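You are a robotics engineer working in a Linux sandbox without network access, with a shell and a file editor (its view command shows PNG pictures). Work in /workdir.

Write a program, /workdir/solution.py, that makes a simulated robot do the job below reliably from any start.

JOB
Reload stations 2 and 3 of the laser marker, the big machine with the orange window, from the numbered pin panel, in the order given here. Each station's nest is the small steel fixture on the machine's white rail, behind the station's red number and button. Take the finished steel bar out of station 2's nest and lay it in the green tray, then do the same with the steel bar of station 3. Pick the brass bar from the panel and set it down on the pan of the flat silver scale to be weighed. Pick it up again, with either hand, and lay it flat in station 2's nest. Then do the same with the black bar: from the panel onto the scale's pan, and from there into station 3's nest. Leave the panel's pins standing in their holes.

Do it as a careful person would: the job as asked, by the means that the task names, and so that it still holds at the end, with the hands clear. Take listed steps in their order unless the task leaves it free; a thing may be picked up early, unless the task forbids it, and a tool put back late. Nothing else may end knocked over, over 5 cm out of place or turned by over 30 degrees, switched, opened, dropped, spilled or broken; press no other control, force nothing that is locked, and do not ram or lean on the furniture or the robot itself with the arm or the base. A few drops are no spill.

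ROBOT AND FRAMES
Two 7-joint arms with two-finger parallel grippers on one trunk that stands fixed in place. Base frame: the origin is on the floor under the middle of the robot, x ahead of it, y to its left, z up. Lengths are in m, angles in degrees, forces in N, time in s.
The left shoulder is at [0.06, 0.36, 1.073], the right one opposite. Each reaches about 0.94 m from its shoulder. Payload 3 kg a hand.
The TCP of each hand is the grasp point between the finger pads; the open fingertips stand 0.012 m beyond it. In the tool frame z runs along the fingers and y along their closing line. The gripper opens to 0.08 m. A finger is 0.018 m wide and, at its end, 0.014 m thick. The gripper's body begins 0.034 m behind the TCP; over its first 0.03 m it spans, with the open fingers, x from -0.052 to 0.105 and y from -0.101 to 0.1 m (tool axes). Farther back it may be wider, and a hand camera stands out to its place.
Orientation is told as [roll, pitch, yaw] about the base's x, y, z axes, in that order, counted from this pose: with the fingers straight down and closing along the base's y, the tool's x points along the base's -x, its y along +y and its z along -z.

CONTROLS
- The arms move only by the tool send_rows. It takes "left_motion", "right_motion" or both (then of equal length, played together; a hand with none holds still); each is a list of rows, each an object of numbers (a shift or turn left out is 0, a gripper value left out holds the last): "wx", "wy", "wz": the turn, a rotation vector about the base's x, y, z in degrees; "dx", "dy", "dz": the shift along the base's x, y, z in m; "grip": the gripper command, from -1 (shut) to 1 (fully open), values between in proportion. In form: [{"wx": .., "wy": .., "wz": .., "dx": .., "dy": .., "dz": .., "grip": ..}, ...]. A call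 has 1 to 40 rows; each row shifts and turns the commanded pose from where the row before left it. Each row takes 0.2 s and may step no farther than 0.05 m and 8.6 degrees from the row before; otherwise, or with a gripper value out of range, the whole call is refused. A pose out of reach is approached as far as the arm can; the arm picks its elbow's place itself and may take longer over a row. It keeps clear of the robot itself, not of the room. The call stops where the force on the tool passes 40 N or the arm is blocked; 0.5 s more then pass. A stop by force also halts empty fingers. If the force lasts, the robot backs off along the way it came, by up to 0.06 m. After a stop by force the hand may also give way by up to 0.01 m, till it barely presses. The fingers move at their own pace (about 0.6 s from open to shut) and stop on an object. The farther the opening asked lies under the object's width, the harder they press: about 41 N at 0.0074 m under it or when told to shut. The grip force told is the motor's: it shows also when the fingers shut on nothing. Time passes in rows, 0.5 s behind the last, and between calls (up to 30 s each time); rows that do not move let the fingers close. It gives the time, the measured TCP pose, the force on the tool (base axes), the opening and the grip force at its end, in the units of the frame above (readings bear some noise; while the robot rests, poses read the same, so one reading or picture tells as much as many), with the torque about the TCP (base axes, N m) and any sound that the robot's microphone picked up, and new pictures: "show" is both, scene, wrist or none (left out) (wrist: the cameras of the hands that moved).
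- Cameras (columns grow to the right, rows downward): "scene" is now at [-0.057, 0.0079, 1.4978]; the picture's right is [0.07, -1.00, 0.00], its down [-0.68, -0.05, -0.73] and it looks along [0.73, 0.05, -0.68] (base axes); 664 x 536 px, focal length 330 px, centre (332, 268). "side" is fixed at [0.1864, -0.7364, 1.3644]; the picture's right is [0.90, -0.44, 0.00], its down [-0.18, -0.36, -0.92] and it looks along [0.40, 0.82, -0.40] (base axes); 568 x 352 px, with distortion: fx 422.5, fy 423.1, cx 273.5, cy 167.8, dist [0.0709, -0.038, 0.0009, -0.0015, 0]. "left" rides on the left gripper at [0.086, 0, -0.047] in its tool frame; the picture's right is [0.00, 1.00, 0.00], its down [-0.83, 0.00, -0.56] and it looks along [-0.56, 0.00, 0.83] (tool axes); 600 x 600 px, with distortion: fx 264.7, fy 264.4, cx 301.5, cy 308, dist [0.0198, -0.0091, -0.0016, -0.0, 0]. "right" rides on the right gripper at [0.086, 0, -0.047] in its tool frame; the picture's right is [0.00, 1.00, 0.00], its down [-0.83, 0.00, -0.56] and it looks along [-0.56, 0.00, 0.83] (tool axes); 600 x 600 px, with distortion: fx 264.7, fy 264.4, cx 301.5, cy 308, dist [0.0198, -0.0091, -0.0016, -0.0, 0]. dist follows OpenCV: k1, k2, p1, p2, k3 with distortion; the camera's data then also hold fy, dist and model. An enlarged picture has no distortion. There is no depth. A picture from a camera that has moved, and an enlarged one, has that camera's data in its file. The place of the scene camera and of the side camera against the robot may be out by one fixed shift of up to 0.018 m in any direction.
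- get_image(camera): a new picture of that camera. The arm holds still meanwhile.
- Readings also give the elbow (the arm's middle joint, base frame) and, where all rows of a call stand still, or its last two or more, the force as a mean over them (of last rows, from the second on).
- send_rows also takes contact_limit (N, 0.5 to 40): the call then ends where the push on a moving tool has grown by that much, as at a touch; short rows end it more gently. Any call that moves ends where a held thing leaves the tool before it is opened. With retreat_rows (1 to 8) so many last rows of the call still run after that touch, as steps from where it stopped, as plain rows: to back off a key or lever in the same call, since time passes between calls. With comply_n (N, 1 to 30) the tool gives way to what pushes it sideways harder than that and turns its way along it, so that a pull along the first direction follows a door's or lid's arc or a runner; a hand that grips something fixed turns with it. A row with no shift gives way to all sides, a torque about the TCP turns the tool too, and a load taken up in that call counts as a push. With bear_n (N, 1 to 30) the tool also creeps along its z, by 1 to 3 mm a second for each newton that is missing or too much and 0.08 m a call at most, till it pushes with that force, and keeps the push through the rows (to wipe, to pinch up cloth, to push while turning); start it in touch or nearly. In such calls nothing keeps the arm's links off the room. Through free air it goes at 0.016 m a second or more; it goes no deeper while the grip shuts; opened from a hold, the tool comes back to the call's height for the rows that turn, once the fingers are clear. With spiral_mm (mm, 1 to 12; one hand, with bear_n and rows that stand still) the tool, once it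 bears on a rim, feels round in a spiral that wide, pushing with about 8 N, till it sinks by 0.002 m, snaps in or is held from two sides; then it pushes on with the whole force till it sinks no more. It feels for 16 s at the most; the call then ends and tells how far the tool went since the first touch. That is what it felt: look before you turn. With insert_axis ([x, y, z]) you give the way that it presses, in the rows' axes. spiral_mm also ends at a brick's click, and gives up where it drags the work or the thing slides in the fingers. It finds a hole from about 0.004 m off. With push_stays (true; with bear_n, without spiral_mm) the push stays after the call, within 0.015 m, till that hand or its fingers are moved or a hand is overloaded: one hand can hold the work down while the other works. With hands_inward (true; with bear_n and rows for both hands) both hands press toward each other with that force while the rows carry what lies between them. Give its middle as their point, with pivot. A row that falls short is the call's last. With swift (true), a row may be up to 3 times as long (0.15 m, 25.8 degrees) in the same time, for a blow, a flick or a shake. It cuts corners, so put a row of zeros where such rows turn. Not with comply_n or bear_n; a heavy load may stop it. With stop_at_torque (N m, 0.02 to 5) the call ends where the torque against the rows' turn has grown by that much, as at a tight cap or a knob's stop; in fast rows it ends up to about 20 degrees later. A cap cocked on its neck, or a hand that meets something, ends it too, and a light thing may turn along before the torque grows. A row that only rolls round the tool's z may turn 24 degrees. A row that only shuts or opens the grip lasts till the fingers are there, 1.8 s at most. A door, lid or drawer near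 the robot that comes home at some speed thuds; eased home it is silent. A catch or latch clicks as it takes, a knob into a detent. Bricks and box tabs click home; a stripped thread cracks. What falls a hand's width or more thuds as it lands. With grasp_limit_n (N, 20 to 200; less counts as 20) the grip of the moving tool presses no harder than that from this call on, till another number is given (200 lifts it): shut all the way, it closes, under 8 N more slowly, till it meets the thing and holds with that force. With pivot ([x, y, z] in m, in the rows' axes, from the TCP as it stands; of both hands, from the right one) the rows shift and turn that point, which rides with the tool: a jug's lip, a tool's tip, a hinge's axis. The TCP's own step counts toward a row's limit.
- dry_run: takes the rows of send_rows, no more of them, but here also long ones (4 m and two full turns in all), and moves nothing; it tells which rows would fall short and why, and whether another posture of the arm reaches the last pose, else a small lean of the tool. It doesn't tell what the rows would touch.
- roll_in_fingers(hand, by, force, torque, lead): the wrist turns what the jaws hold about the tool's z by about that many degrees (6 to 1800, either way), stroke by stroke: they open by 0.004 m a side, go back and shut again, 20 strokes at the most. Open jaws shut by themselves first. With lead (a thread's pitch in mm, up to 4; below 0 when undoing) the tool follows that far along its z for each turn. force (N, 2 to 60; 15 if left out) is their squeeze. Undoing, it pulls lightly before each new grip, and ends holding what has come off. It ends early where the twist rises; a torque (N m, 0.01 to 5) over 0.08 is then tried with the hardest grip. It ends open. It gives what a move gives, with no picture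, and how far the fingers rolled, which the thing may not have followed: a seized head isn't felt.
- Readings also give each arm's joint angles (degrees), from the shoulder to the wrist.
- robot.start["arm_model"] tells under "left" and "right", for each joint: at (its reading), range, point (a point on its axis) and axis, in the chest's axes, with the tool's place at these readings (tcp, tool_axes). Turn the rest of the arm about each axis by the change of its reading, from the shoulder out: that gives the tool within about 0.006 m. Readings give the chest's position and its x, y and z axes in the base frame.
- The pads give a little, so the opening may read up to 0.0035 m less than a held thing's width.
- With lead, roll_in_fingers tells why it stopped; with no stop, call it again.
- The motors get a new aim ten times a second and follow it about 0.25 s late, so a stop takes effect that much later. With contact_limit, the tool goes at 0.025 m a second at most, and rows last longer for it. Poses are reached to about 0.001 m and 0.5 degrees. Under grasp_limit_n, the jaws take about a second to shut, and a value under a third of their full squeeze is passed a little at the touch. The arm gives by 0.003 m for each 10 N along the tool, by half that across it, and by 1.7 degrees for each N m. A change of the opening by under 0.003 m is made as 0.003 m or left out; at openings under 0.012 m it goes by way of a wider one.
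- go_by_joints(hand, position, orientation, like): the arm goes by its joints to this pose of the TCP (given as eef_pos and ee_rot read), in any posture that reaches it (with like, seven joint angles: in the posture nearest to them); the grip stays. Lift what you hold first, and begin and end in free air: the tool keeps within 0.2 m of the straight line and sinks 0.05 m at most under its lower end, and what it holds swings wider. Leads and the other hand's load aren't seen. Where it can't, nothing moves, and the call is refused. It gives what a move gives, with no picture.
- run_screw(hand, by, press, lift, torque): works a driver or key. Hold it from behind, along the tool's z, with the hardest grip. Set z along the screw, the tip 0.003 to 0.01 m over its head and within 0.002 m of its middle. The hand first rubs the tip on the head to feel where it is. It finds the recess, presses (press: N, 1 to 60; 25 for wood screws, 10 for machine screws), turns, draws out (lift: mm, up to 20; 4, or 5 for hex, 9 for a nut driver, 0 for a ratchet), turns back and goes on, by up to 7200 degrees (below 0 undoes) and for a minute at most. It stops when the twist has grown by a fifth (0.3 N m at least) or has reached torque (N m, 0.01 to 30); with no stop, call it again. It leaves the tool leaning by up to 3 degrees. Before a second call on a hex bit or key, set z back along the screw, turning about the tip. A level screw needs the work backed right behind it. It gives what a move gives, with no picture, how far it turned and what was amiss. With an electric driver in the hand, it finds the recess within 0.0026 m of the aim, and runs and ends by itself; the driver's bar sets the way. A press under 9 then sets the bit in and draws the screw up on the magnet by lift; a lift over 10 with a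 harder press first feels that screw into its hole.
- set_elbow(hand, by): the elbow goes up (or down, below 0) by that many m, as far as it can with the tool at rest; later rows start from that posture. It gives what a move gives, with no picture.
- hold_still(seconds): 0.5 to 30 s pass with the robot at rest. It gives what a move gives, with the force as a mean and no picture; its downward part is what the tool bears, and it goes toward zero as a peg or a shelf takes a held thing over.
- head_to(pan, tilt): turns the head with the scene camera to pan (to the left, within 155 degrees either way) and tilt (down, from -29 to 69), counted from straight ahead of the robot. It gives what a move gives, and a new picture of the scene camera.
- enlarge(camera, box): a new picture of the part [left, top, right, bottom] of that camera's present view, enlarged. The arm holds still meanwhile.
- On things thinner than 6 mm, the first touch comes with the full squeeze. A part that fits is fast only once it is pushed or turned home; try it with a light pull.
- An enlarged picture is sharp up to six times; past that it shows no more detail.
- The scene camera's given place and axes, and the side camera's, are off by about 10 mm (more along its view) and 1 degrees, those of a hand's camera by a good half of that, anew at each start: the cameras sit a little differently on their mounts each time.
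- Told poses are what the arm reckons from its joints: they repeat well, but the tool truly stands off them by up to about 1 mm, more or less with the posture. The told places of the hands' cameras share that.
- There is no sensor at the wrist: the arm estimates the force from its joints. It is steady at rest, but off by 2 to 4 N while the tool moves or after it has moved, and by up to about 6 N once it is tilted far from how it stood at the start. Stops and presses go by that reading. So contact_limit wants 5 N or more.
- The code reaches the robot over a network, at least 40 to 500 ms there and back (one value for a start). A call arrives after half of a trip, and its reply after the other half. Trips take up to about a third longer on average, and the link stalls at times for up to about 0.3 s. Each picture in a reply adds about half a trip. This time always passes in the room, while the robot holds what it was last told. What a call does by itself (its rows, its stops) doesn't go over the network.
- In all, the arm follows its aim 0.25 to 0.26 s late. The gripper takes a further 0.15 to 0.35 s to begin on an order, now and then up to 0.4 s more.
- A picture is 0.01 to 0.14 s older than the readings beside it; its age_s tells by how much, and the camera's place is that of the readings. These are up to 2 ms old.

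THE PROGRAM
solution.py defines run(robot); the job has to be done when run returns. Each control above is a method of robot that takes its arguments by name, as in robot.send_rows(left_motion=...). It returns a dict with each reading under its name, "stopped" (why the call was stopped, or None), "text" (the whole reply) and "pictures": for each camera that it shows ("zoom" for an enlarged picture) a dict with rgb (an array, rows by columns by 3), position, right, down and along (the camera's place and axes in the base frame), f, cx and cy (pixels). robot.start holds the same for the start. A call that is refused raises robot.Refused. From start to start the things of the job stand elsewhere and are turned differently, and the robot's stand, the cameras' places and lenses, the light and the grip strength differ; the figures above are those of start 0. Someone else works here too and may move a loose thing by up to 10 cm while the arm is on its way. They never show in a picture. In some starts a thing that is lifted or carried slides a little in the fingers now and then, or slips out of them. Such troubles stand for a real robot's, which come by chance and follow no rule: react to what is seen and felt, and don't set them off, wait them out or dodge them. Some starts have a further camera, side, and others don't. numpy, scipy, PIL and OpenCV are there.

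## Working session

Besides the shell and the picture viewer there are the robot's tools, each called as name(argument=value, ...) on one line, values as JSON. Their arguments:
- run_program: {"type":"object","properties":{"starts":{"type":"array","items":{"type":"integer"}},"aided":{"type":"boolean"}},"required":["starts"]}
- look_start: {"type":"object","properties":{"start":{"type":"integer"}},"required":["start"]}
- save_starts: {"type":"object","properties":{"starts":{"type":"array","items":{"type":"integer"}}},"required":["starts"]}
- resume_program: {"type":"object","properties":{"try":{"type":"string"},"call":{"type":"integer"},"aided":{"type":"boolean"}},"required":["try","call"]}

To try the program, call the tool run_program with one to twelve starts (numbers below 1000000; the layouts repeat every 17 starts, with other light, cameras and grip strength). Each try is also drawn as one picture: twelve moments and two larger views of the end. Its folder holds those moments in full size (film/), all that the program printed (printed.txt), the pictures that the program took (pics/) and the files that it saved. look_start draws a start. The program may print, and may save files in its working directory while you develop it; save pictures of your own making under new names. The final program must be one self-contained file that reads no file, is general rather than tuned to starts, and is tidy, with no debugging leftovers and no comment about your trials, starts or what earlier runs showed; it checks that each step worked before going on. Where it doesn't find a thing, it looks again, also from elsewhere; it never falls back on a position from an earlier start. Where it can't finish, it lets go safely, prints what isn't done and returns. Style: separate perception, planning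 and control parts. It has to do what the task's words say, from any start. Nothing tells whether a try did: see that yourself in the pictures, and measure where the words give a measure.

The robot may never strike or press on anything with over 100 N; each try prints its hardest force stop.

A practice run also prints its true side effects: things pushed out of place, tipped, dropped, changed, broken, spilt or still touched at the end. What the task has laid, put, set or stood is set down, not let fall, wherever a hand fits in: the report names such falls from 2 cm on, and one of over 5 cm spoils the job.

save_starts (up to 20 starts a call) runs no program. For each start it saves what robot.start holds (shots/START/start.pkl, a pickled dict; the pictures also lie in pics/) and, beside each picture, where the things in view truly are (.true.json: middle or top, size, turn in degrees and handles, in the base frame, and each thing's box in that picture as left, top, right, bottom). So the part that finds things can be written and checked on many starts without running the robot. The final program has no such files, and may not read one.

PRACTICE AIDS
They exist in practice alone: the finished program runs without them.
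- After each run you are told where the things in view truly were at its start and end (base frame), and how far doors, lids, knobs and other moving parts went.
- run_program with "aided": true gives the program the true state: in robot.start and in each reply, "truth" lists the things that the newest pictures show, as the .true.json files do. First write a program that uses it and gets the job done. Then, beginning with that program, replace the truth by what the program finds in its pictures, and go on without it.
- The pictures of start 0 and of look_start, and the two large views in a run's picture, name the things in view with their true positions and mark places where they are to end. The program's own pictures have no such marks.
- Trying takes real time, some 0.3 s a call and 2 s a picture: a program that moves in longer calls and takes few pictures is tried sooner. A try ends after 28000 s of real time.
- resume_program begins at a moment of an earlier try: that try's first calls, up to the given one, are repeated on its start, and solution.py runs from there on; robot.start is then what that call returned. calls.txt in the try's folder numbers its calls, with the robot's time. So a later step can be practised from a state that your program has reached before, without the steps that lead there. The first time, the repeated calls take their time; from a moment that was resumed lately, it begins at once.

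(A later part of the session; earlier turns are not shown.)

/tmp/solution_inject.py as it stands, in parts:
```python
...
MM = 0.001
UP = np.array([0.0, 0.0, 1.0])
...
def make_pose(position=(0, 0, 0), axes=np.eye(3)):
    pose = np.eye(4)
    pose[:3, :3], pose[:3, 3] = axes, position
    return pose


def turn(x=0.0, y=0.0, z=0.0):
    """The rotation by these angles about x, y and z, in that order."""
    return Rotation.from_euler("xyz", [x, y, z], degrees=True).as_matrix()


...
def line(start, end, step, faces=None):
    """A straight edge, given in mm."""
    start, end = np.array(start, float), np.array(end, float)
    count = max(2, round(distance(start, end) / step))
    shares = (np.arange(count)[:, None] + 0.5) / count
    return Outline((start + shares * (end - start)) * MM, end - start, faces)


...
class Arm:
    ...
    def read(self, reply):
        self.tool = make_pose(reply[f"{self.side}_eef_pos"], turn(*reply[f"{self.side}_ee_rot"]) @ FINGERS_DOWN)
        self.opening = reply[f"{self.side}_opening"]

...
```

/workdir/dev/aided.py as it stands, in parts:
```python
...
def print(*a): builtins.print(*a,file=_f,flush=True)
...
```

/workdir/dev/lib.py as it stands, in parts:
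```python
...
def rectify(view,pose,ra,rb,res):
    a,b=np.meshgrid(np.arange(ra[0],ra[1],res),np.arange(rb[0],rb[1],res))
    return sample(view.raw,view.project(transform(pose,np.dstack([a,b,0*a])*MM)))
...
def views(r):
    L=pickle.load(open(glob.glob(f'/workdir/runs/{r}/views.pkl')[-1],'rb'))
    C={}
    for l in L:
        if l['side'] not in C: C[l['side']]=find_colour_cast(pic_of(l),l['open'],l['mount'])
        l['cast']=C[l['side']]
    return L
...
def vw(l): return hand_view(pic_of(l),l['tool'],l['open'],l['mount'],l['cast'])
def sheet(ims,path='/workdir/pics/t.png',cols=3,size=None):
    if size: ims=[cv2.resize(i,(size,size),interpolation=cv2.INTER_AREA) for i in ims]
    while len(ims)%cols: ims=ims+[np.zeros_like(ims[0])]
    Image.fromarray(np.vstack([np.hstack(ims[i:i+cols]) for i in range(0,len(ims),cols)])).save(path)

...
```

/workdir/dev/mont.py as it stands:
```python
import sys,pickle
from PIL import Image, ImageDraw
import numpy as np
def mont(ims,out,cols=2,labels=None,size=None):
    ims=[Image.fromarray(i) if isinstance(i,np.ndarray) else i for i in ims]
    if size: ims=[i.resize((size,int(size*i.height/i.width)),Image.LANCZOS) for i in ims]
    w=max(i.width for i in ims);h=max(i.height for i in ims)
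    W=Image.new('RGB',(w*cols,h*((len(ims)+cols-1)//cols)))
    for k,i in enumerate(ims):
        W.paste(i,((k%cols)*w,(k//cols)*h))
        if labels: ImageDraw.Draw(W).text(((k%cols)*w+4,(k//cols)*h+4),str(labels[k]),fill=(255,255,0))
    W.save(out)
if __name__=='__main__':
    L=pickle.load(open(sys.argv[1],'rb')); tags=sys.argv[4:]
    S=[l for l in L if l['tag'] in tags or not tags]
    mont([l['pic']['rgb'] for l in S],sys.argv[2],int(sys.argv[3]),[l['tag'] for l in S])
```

```bash
cd /workdir; sed -n '72,125p' runs/016_start12/trace.txt | cut -c1-150; echo; sed -n '80,113p' runs/016_start10/trace.txt | cut -c1-150
```

```text
 226.4 176    INJECT (595.6 227.7 1009.4 h-135.4)
 226.4 176   ! put_on_scale Slipped('the bar slipped out of the fingers')
 226.4 176   > pick left brass(595.4 228.1 1000.4 h44.8) 0
 229.3 180    - find_bars  = None #44  r0.2 l0.050  cpu3
 229.3 180    - find_bars  = (625.2 272.7 966.7 h45.0) s0.87 n264 #44 E r0.2 l0.050 ERR [-0.1  1.  -2.3] -38.0 tilt 90 cpu4
 239.7 184    - find_bars  = (625.3 271.9 968.2 h44.3) s0.95 n190 #45 E r0.02 l0.028 ERR [-0.6  0.4 -0.8] -38.7 tilt 90 
 239.7 188    > grasp left brass(625.3 271.9 968.2 h44.3) (625.3 271.9 971.2 h-135.7) 0.006 ERR [-0.6  0.4 -0.8] -38.7 tilt 90
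 247.3 193     - come_down  = None miss [ 0.4  0.3 -0.5] 0.16 goal (625.3 271.9 986.7 h-135.7) 
 252.0 194     - feel_to  = True (625.5 272.2 974.6 h-135.6) tips 962.6 
 253.1 195   > put_on_scale left brass(625.3 271.9 968.2 h44.3)
 255.9 199    - find_scale  = (554.4 173.9 892.9 h45.5) #46 ERR [ 0.2 -0.3 -1.1] 0.5 tilt None 
 265.3 202    - feel_to  = True (554.7 174.1 906.7 h-134.7) tips 894.7 
 270.4 206    - feel_to  = False (551.1 177.8 911.9 h-134.7) tips 899.9 
 273.9 207    - feel_to  = False (542.4 185.7 919.7 h-134.7) tips 907.7 
 275.1 209    - find_bars  = None #47  r0.015 l0.002  
 275.1 209   ! put_on_scale Mishap("the brass bar doesn't lie where it should")
 275.1 209   > pick left brass(547.8 180.6 897.7 h45.2) 0
 280.0 214    - find_bars  = (569.2 145.2 897.7 h134.6) s0.61 n291 #48  r0.2 l0.000 ERR [ -9.6 -38.2  -3.3] -0.4 tilt 89 
 280.0 214    - find_bars  = (550.7 195.4 900.6 h46.0) s0.62 n291 #48  r0.2 l0.050 ERR [12.8 10.4 -0.4] 1.0 tilt 89 cpu6
 280.0 214    - find_bars  = (544.3 175.1 919.3 h45.7) s0.84 n190 #48 E r0.2 l0.050 ERR [-6.1  0.6 18.3] 0.7 tilt 89 cpu6
 297.5 218    - find_bars  = (557.8 188.4 889.5 h45.1) s0.90 n190 #49 E r0.02 l0.028 ERR [ 12.9   0.4 -11.5] 0.1 tilt 89 
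 297.5 221    > grasp left brass(548.3 179.1 899.8 h45.4) (548.3 179.1 902.8 h-134.6) 0.006 ERR [-0.5  0.6 -1.2] 0.4 tilt 89
 308.0 226     - come_down  = None miss [ 0.  -0.3  0.3] 0.22 goal (548.3 179.1 918.3 h-134.6) 
 312.6 227     - feel_to  = True (548.8 178.6 906.8 h-134.7) tips 894.8 
 313.9 228   > put_on_scale left brass(548.3 179.1 899.8 h45.4)
 317.0 232    - find_scale  = (554.7 173.6 893.1 h45.4) #50 ERR [ 0.2 -0.8 -0.9] 0.4 tilt None 
 326.1 234    - feel_to  = True (554.5 173.0 906.7 h-134.8) tips 894.7 
 331.2 238    - feel_to  = False (551.2 176.4 912.0 h-134.8) tips 900.0 
 334.7 239    - feel_to  = False (542.8 185.4 919.9 h-134.8) tips 907.9 
 335.9 241    - find_bars  = None #51  r0.015 l0.002  
 335.9 241   ! put_on_scale Mishap("the brass bar doesn't lie where it should")
 335.9 241   > pick left brass(547.3 180.3 897.7 h45.3) 0
 340.6 246    - find_bars  = (566.9 181.5 897.7 h45.0) s0.63 n291 #52  r0.2 l0.000 ERR [14.5 -9.5 -3.3] 0.0 tilt 89 
 340.6 246    - find_bars  = (571.3 145.4 894.6 h-41.7) s0.66 n291 #52  r0.2 l0.050 ERR [ -8.  -38.1  -6.4] 3.3 tilt 89 cpu6
 340.6 246    - find_bars  = (549.4 178.2 901.2 h45.6) s0.89 n264 #52 E r0.2 l0.050 ERR [-0.3  0.6  0.2] 0.6 tilt 89 cpu6
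 358.4 250    - find_bars  = (558.7 187.3 892.0 h45.1) s0.86 n190 #53 E r0.02 l0.028 ERR [12.7  0.5 -9. ] 0.1 tilt 89 
 358.4 253    > grasp left brass(549.6 178.3 900.4 h45.5) (549.6 178.3 903.4 h-134.5) 0.006 ERR [-0.   0.5 -0.6] 0.5 tilt 89
 368.1 257     - come_down  = None miss [-0.1 -0.5  0.5] 0.45 goal (549.6 178.3 918.9 h-134.5) 
 372.6 258     - feel_to  = True (550.2 177.4 907.0 h-134.3) tips 895.0 
 373.9 259   > put_on_scale left brass(549.6 178.3 900.4 h45.5)
 377.0 263    - find_scale  = (554.7 173.9 893.2 h45.4) #54 ERR [ 0.4 -0.6 -0.8] 0.4 tilt None 
 385.8 265    - feel_to  = True (554.6 172.7 906.8 h-135.1) tips 894.8 
 390.4 269    - feel_to  = False (550.8 176.3 912.2 h-135.1) tips 900.2 
 393.9 270    - feel_to  = False (542.9 184.9 920.8 h-135.1) tips 908.8 
 395.1 272    - find_bars  = None #55  r0.015 l0.002  
 395.1 272   ! put_on_scale Mishap("the brass bar doesn't lie where it should")
 395.1 272   > pick left brass(547.3 180.4 897.9 h45.0) 0
 399.8 277    - find_bars  = (571.0 183.6 897.9 h44.9) s0.59 n291 #56  r0.2 l0.000 ERR [18.8 -9.4 -3.1] -0.1 tilt 89 
 399.8 277    - find_bars  = (570.1 182.6 895.0 h44.6) s0.61 n291 #56  r0.2 l0.050 ERR [17.5 -9.5 -6. ] -0.4 tilt 89 cpu6
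 399.8 277    - find_bars  = (549.9 177.1 901.3 h45.5) s0.89 n264 #56 E r0.2 l0.050 ERR [-0.7  0.9  0.3] 0.5 tilt 89 cpu7
 418.7 281    - find_bars  = (559.5 186.7 891.8 h44.9) s0.91 n190 #57 E r0.02 l0.028 ERR [12.8  0.8 -9.2] -0.1 tilt 89 
 418.7 284    > grasp left brass(550.5 177.6 900.1 h45.2) (550.5 177.6 903.1 h-134.8) 0.006 ERR [ 0.   0.8 -0.9] 0.2 tilt 89
 429.3 289     - come_down  = None miss [-0.4 -0.4  0.1] 0.23 goal (550.5 177.6 918.6 h-134.8) 
 433.7 290     - feel_to  = True (550.6 177.2 906.6 h-134.7) tips 894.6 

 256.4 195  > reload 
 256.4 195   > pick right brass(511.3 147.4 897.0 h-44.2) 8
 261.5 199    - find_bars  = (511.8 146.6 897.0 h135.6) s0.99 n252 #45  r0.2 l0.000 ERR [ 0.3 -0.8  0. ] 0.6 tilt 179 
 266.8 203    - find_bars  = (510.5 148.3 898.2 h135.0) s0.98 n226 #46  r0.02 l0.028 ERR [0.6 1.3 1.2] 0.0 tilt 179 
 266.8 204    > grasp right brass(510.5 148.3 898.1 h135.0) (510.5 148.3 901.1 h-135.0) 0.07 ERR [0.6 1.2 1.1] 0.0 tilt 179
 276.4 208     MOVED brass bar [43.8 70.7 -1. ] 45.0
 277.5 209     - come_down  = None miss [-0.3 -0.5  0.8] 0.10 goal (510.5 148.3 914.2 h-135.0) 
 281.1 210     - feel_to  = True (510.8 148.0 908.4 h-135.0) tips 895.3 
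 284.3 212    ! grasp Mishap('the fingers have missed the brass bar')
 284.3 212   ! pick Mishap('the fingers have missed the brass bar')
 284.3 212   > pick right brass(510.5 148.3 898.1 h135.0) 8
 288.1 217    - find_bars  = (491.3 224.9 898.1 h135.9) s0.88 n291 #47  r0.2 l0.000 ERR [-2.7 -1.7  2.1] 0.9 tilt 179 
 293.2 221    - find_bars  = (491.1 229.1 897.4 h135.2) s0.95 n291 #48  r0.02 l0.028 ERR [0.1 1.4 1.4] 0.2 tilt 179 
 293.2 222    > grasp right brass(491.8 228.5 896.0 h135.7) (491.8 228.5 899.0 h-134.3) 0.07 ERR [ 0.2  0.5 -0. ] 0.7 tilt 179
 303.1 227     - come_down  = None miss [-0.1 -0.4  0.2] 0.24 goal (491.8 228.5 912.1 h-134.3) 
 306.7 228     - feel_to  = True (492.0 228.0 906.8 h-134.3) tips 893.6 
 308.3 229   > put_in_nest right brass(491.8 228.5 896.0 h135.7)
 308.3 229    > put_on_scale right brass(491.8 228.5 896.0 h135.7) -0.02
 310.8 232     INJECT (492.3 228.1 965.7 h-134.4)
 310.8 232    ! put_on_scale Slipped('the bar slipped out of the fingers')
 310.8 232   ! put_in_nest Slipped('the bar slipped out of the fingers')
 310.8 232   > pick right brass(492.9 229.4 955.6 h-44.3) 8
 313.1 236    - find_bars  = None #49  r0.2 l0.028  cpu3
 313.1 236    - find_bars  = None #49 E r0.2 l0.028  
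 321.0 239    - find_bars  = None #50  r0.2 l0.028  cpu3
 321.0 239    - find_bars  = (484.8 203.2 916.4 h-40.7) s0.63 n264 #50 E r0.2 l0.028 ERR [ -23.3  -42.9 -158.6] 4.3 tilt 179 cpu3
 331.9 243    - find_bars  = None #51 E r0.02 l0.028  
 336.6 247    - find_bars  = None #52  r0.2 l0.028  
 336.6 247    - find_bars  = None #52 E r0.2 l0.028  
 342.6 250    - find_bars  = None #53  r0.2 l0.028  
 342.6 250    - find_bars  = None #53 E r0.2 l0.028  
 348.3 253    - find_bars  = None #54  r0.2 l0.028  
 348.3 253    - find_bars  = None #54 E r0.2 l0.028  
 348.3 253   ! pick Trouble('the brass bar is not in sight')
```

```bash
cd /workdir; export OMP_NUM_THREADS=1 OPENBLAS_NUM_THREADS=1; sed -n '14,36p' runs/016_start16/trace.txt | cut -c1-150; sed -n '138,147p' runs/016_start7/trace.txt | cut -c1-150; python3 -c "import mujoco" 
```

```text
  46.1  55    INJECT (760.7 -168.6 967.2 h-134.8)
  46.1  55   ! put_in_tray Slipped('the bar slipped out of the fingers')
  46.1  55   > pick right steel(760.3 -168.7 963.1 h44.9) 8
  48.6  59    - find_bars  = (778.8 -239.1 891.9 h-45.0) s0.63 n291 #28  r0.2 l0.029 ERR [-46.8 -28.2  -2.1] 12.0 tilt 90 cpu3
  48.6  59    - find_bars  = (790.7 -185.2 895.0 h44.2) s0.76 n264 #28 E r0.2 l0.029 ERR [-0.4  1.5  1. ] 11.2 tilt 90 cpu3
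  59.1  62   ! pick Mishap('the hand met something')
  59.1  62   > pick right steel(760.3 -168.7 963.1 h44.9) 8
  61.5  66    - find_bars  = (778.5 -237.2 888.2 h134.8) s0.64 n291 #29  r0.2 l0.029 ERR [-45.7 -26.7  -5.8] 11.8 tilt 90 
  61.5  66    - find_bars  = (788.1 -186.3 903.4 h44.0) s0.74 n264 #29 E r0.2 l0.029 ERR [-2.9  2.5  9.4] 11.0 tilt 90 
  70.8  70    - find_bars  = (792.4 -184.4 893.4 h44.4) s0.91 n190 #30 E r0.02 l0.028 ERR [ 1.4  0.8 -0.6] 11.4 tilt 90 
  70.8  74    > grasp right steel(792.4 -184.4 893.4 h44.4) (792.4 -184.4 896.4 h-135.6) 0.006 ERR [ 1.4  0.8 -0.6] 11.4 tilt 90
  77.7  78     ! come_down Mishap('the hand met something')
  77.7  78    ! grasp Mishap('the hand met something')
  77.7  78   ! pick Mishap('the hand met something')
  77.7  78   > pick right steel(792.4 -184.4 893.4 h44.4) 8
  80.6  83    - find_bars  = None #31  r0.2 l0.000  
  80.6  83    - find_bars  = None #31  r0.2 l0.029  cpu4
  80.6  83    - find_bars  = (783.6 -192.3 920.2 h45.0) s0.77 n264 #31 E r0.2 l0.029 ERR [-10.4   1.5  26.2] 12.0 tilt 90 cpu4
  91.3  87    - find_bars  = (791.6 -184.6 893.5 h44.7) s0.91 n264 #32 E r0.02 l0.028 ERR [ 0.6  1.3 -0.5] 11.7 tilt 90 
  91.3  90    > grasp right steel(791.6 -184.6 893.5 h44.7) (773.1 -202.9 896.5 h-135.3) 0.006 ERR [ 0.6  1.3 -0.5] 11.7 tilt 90
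  97.9  94     ! come_down Mishap('the hand met something')
  97.9  94    ! grasp Mishap('the hand met something')
  97.9  94   ! pick Mishap('the hand met something')
 500.4 321    INJECT (660.6 -359.2 966.4 h-135.4)
 500.4 321   ! put_in_nest Slipped('the bar slipped out of the fingers')
 500.4 321   > pick right black(661.1 -359.9 957.4 h44.6) 0
 503.9 325    - find_bars  = (616.9 -394.4 876.5 h-44.1) s0.62 n252 #70  r0.2 l0.028 ERR [-66.1 -26.3 -24.5] 0.9 tilt 90 cpu3
 503.9 325    - find_bars  = None #70 E r0.2 l0.028  cpu3
 517.5 328   ! pick Mishap('the hand met something')
 517.5 328   > pick right black(661.1 -359.9 957.4 h44.6) 0
 522.8 332    - find_bars  = (620.0 -390.5 876.9 h132.4) s0.62 n252 #71  r0.2 l0.028 ERR [-61.1 -25.8 -24.1] -2.6 tilt 90 cpu3
 522.8 332    - find_bars  = None #71 E r0.2 l0.028  cpu3
 536.5 335   ! pick Mishap('the hand met something')
```

```bash
cd /workdir; export OMP_NUM_THREADS=1 OPENBLAS_NUM_THREADS=1; cat > dev/t30.py <<'E'
from lib import *
L=views('016_start16'); L7=views('016_start7')
ims=[vw(L[30]).raw, vw(L7[70]).raw[100:400,100:400]]
N=make_pose((.8226,-.1956,.921),turn(z=45))
out=[]
for z in (-21,):
    im=rectify(vw(L[28]),N@make_pose((0,0,z*MM)),(-120,120),(-100,140),0.4).astype(np.uint8)
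    for a in range(-120,120,20): cv2.line(im,(int((a+120)/.4),0),(int((a+120)/.4),8),(255,0,0),1); cv2.putText(im,str(a),(int((a+120)/.4),20),0,.35,(255,0,0))
    for a in range(-100,140,20): cv2.line(im,(0,int((a+100)/.4)),(8,int((a+100)/.4)),(255,0,0),1); cv2.putText(im,str(a),(10,int((a+100)/.4)),0,.35,(255,0,0))
    out.append(im)
sheet(ims+out,size=600)
E
python3 dev/t30.py
```

```text
(no output)
```

View /workdir/pics/t.png

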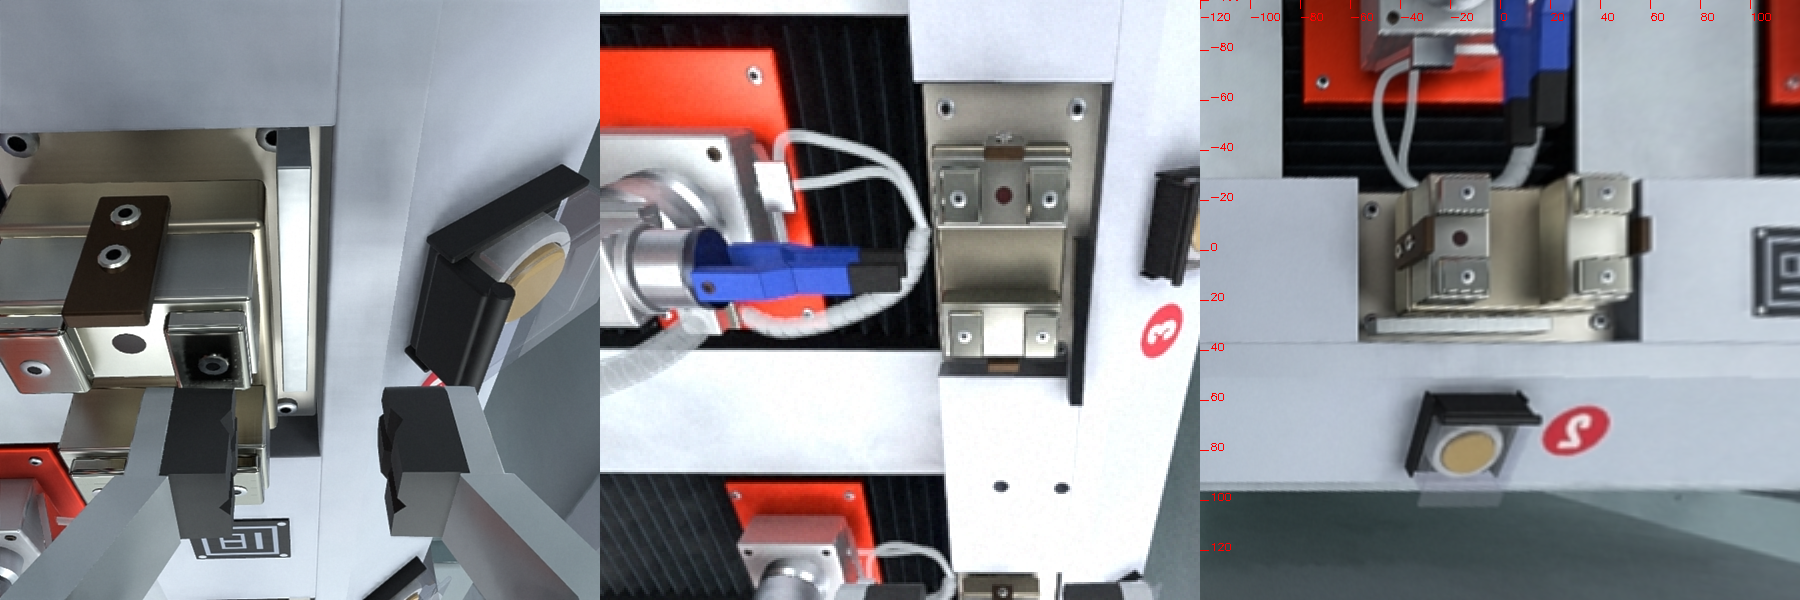

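```bash
cd /workdir; sed -n '199,209p' runs/016_start12/calls.txt
cat > solution.py <<'E'
import numpy as np
V=np.array([-1,1,0])/2**.5; UP=np.array([0,0,1.])
def run(robot):
    st={'p':np.array(robot.start['left_eef_pos'])}
    def row(d): return dict(zip(('dx','dy','dz'),map(float,d)))
    def go(v,z,n=1,show='wrist',**k):
        r=robot.send_rows(left_motion=[row((v*V+z*UP)/1000/n)]*n,show=show,**k)
        if show!='none':
            b=[t for t in r['truth'] if 'brass' in t['name'] and 'bar' in t['name']][0]
            p=np.array(r['left_eef_pos']); c=np.array(b['centre'])
            print('tcp v%.1f tips h%.1f | bar v%.1f z%.1f tilt %s'%((p-st['p'])@V*1e3,p[2]*1e3-12-894,(c-st['p'])@V*1e3,c[2]*1e3,b.get('tilt')))
    print(robot.start['left_opening'])
    go(0,1); go(6,0,3)
    for i in range(5): go(1.8,2.2,3)
E
```

```text
199 256.1 s enlarge
200 257.6 s send_rows
201 262.1 s send_rows
202 265.3 s send_rows
203 266.2 s send_rows
204 267.6 s send_rows
205 268.5 s send_rows
206 270.4 s send_rows
207 273.9 s send_rows
208 275.1 s send_rows
209 275.4 s enlarge
```

resume_program(try="016_start12", call=204, aided=true)

```text
start 12: the program ran to its end; ended at 277 s after 7 calls; force stops 0; side effects: brass is still touched; brass doesn't lie flat; picture: runs/018_start12/film.png
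truly, at the start (base frame, m): steel bar middle [0.858, -0.16, 0.921], turned 135.0 degrees; done tray top [0.375, 0.105, 0.88], turned 135.0 degrees; steel bar middle [0.681, -0.337, 0.921], turned 135.0 degrees; brass bar middle [0.722, 0.388, 0.965], turned 135.0 degrees; parts scale pan top [0.554, 0.174, 0.894], turned -135.0 degrees; station two nest top [0.858, -0.16, 0.918], turned 135.0 degrees; black aluminium bar middle [0.672, 0.439, 0.965], turned 135.0 degrees; station three nest top [0.681, -0.337, 0.918], turned 135.0 degrees; parts scale tare button middle [0.442, 0.209, 0.894], slid to -0.0 (shut 0.0, open 0.002); parts scale middle [0.542, 0.187, 0.885], turned -135.0 degrees; locating pin middle [0.646, 0.428, 0.963], turned 135.0 degrees; locating pin middle [0.661, 0.413, 0.963], turned 135.0 degrees; locating pin middle [0.696, 0.378, 0.963], turned 135.0 degrees; locating pin middle [0.711, 0.362, 0.963], turned 135.0 degrees; locating pin middle [0.747, 0.327, 0.963], turned 135.0 degrees; station three button flap middle [0.613, -0.282, 0.893], turned to -0.0 degrees (shut 0.0, open 115.0)
truly, at the end (base frame, m): steel bar middle [0.353, 0.132, 0.883], turned 136.0 degrees; done tray top [0.376, 0.105, 0.88], turned 135.0 degrees; steel bar middle [0.4, 0.08, 0.883], turned -135.0 degrees; brass bar middle [0.549, 0.179, 0.901], turned 135.0 degrees; parts scale pan top [0.554, 0.174, 0.894], turned -135.0 degrees; station two nest top [0.858, -0.16, 0.918], turned 135.0 degrees; black aluminium bar middle [0.672, 0.439, 0.965], turned 135.0 degrees; station three nest top [0.681, -0.337, 0.918], turned 135.0 degrees; parts scale middle [0.542, 0.187, 0.885], turned -135.0 degrees; parts scale tare button middle [0.442, 0.209, 0.894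], slid to -0.0 (shut 0.0, open 0.002); marked-parts tray middle [0.376, 0.105, 0.882], turned 135.0 degrees; station three button flap middle [0.613, -0.282, 0.893], turned to -0.0 degrees (shut 0.0, open 115.0); locating pin middle [0.747, 0.327, 0.963], turned 135.0 degrees; station three start button middle [0.618, -0.287, 0.891], slid to -0.0 (shut 0.0, open 0.004); locating pin middle [0.762, 0.312, 0.963], turned 135.0 degrees; locating pin middle [0.797, 0.276, 0.963], turned 135.0 degrees
truly, parts that move: parts scale tare button slides from 0 (shut) to 2 (open) mm: -0 at the start, -0 to -0 on the way, -0 at the end; station three button flap turns from 0 (shut) to 115 (open) degrees: -0 at the start, -0 to -0 on the way, -0 at the end; station three upper jaw slides from 0 (shut) to 4 (open) mm: -0 at the start, -0 to -0 on the way, -0 at the end; station three start button slides from 0 (shut) to 4 (open) mm: -0 at the start, -0 to -0 on the way, -0 at the end; station four button flap turns from 0 (shut) to 115 (open) degrees: -0 at the start, -0 to -0 on the way, -0 at the end; station four start button slides from 0 (shut) to 4 (open) mm: -0 at the start, -0 to -0 on the way, -0 at the end; station two upper jaw slides from 0 (shut) to 4 (open) mm: -0 at the start, -0 to -0 on the way, -0 at the end; station two lower jaw slides from 0 (shut) to 4 (open) mm: -0 at the start, -0 to -0 on the way, -0 at the end
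0.0174
tcp v-0.2 tips h2.6 | bar v-0.1 z901.0 tilt 89
tcp v6.3 tips h2.8 | bar v0.6 z901.0 tilt 89
tcp v8.0 tips h4.7 | bar v2.0 z901.0 tilt 89
tcp v9.2 tips h6.9 | bar v3.4 z901.0 tilt 89
tcp v11.5 tips h8.8 | bar v5.5 z901.0 tilt 89
tcp v12.9 tips h11.1 | bar v6.9 z901.0 tilt 85
tcp v14.7 tips h13.4 | bar v7.6 z901.0 tilt 79
```

```bash
cd /workdir; cat > dev/tip.py <<'E'
import numpy as np, itertools
P=np.array(list(itertools.product([.01,.025,.06,.1,.15,.2],[0,.3,.45,.6,.8],[7,8,9,10,11,12],[.18,.21,.25])))
v,ratio,h0,mu=P.T; v=v*1e3; n=len(P); g=9810; k2=17.08; mup=1.0
x=np.zeros(n); z=np.full(n,6.5); th=np.zeros(n); vx=np.zeros(n); vz=np.zeros(n); w=np.zeros(n)   # th: forward tilt
K=4e5; C=2*np.sqrt(K)*.5; dt=2e-5; L=14
def fr(vt,N,m): return -np.clip(vt*8e3,-m*N,m*N)
T=0; done=np.zeros(n,bool)
for it in range(int(1.7/dt)):
    T+=dt; s=np.minimum(v*(T-.02),L); mv=(s<L)*1.; fx=-3+s; fz=h0+ratio*s; fvx=v*mv; fvz=v*ratio*mv
    Fx=np.zeros(n); Fz=np.full(n,-g*1.); M=np.zeros(n); c,sn=np.cos(th),np.sin(th)
    for a,b in((3,-6.5),(-3,-6.5),(3,6.5),(-3,6.5)):
        rx=a*c+b*sn; rz=-a*sn+b*c; ux=vx+w*rz; uz=vz-w*rx; d=-(z+rz)
        N=np.where(d>0,np.maximum(K*d-C*uz,0),0); f=fr(ux,N,mu); Fx+=f; Fz+=N; M+=f*rz-N*rx
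        d=fx-(x+rx); ok=(d>0)&(d<.5)&(z+rz>fz)
        N=np.where(ok,np.maximum(K*d-C*(ux-fvx),0),0); f=fr(uz-fvz,N,mup); Fx+=N; Fz+=f; M+=N*rz-f*rx
    rx=fx-x; rz=fz-z; a=rx*c-rz*sn; b=rx*sn+rz*c; d=a+3; ok=(d>0)&(d<.5)&(abs(b)<6.5)
    ux=vx+w*rz-fvx; uz=vz-w*rx-fvz; un=ux*c-uz*sn; ut=ux*sn+uz*c
    N=np.where(ok,np.maximum(K*d-C*un,0),0); f=fr(ut,N,mup); ax=N*c+f*sn; az=-N*sn+f*c; Fx+=ax; Fz+=az; M+=ax*rz-az*rx
    vx+=Fx*dt; vz+=Fz*dt; w+=M/k2*dt; x+=vx*dt; z+=vz*dt; th+=w*dt; done|=th>1
R=done.reshape(6,5,6,3)
print('rows speed; groups ratio 0 .3 .45 .6 .8; digits h0 7..12 = count of mu that tip')
for i,vv in enumerate([.01,.025,.06,.1,.15,.2]): print(vv,'  '.join(''.join(str(q) for q in R[i,j].sum(1)) for j in range(5)))
E
time python3 dev/tip.py
```

```text
rows speed; groups ratio 0 .3 .45 .6 .8; digits h0 7..12 = count of mu that tip
0.01 000000  112222  122220  111100  111000
0.025 000000  111222  111220  111220  111000
0.06 000000  111223  112333  123330  233300
0.1 000001  012233  123333  233333  333330
0.15 000002  212333  333333  333333  333333
0.2 000013  123333  333333  333333  333333
real	0m29.369s
user	0m28.707s
sys	0m0.038s
```

```bash
cd /workdir; python3 - <<'E'
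s=open('solution.py').read()
a=s.index("    go(0,1); go(6")
s=s[:a]+"""    robot.send_rows(left_motion=[{'grip':2*.036/.08-1}])
    go(0,0); go(36,20,1); go(0,20,1)
"""
open('solution.py','w').write(s)
E
```

```text
(no output)
```

resume_program(try="016_start12", call=204, aided=true)

```text
start 12: the program ran to its end; ended at 272 s after 4 calls; force stops 0; side effects: none; picture: runs/019_start12/film.png
truly, at the start (base frame, m): steel bar middle [0.858, -0.16, 0.921], turned 135.0 degrees; done tray top [0.375, 0.105, 0.88], turned 135.0 degrees; steel bar middle [0.681, -0.337, 0.921], turned 135.0 degrees; brass bar middle [0.722, 0.388, 0.965], turned 135.0 degrees; parts scale pan top [0.554, 0.174, 0.894], turned -135.0 degrees; station two nest top [0.858, -0.16, 0.918], turned 135.0 degrees; black aluminium bar middle [0.672, 0.439, 0.965], turned 135.0 degrees; station three nest top [0.681, -0.337, 0.918], turned 135.0 degrees; parts scale tare button middle [0.442, 0.209, 0.894], slid to -0.0 (shut 0.0, open 0.002); parts scale middle [0.542, 0.187, 0.885], turned -135.0 degrees; locating pin middle [0.646, 0.428, 0.963], turned 135.0 degrees; locating pin middle [0.661, 0.413, 0.963], turned 135.0 degrees; locating pin middle [0.696, 0.378, 0.963], turned 135.0 degrees; locating pin middle [0.711, 0.362, 0.963], turned 135.0 degrees; locating pin middle [0.747, 0.327, 0.963], turned 135.0 degrees; station three button flap middle [0.613, -0.282, 0.893], turned to -0.0 degrees (shut 0.0, open 115.0)
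truly, at the end (base frame, m): steel bar middle [0.353, 0.132, 0.883], turned 136.0 degrees; done tray top [0.376, 0.105, 0.88], turned 135.0 degrees; steel bar middle [0.4, 0.08, 0.883], turned -135.0 degrees; brass bar middle [0.548, 0.18, 0.897], turned 135.0 degrees; parts scale pan top [0.554, 0.174, 0.894], turned -135.0 degrees; station two nest top [0.858, -0.16, 0.918], turned 135.0 degrees; black aluminium bar middle [0.672, 0.439, 0.965], turned 135.0 degrees; station three nest top [0.681, -0.337, 0.918], turned 135.0 degrees; parts scale middle [0.542, 0.187, 0.885], turned -135.0 degrees; parts scale tare button middle [0.442, 0.209, 0.894], slid to -0.0 (shut 0.0, open 0.002); marked-parts tray middle [0.376, 0.105, 0.882], turned 135.0 degrees; station three button flap middle [0.613, -0.282, 0.893], turned to -0.0 degrees (shut 0.0, open 115.0); station three start button middle [0.618, -0.287, 0.891], slid to -0.0 (shut 0.0, open 0.004); locating pin middle [0.747, 0.327, 0.963], turned 135.0 degrees; locating pin middle [0.762, 0.312, 0.963], turned 135.0 degrees; station four button flap middle [0.436, -0.459, 0.893], turned to -0.0 degrees (shut 0.0, open 115.0)
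truly, parts that move: parts scale tare button slides from 0 (shut) to 2 (open) mm: -0 at the start, -0 to -0 on the way, -0 at the end; station three button flap turns from 0 (shut) to 115 (open) degrees: -0 at the start, -0 to -0 on the way, -0 at the end; station three start button slides from 0 (shut) to 4 (open) mm: -0 at the start, -0 to -0 on the way, -0 at the end; station four button flap turns from 0 (shut) to 115 (open) degrees: -0 at the start, -0 to -0 on the way, -0 at the end
0.0174
tcp v0.1 tips h1.5 | bar v-0.1 z901.0 tilt 89
tcp v36.3 tips h20.8 | bar v9.1 z897.0 tilt 1
tcp v36.8 tips h41.3 | bar v9.1 z897.0 tilt 1
```

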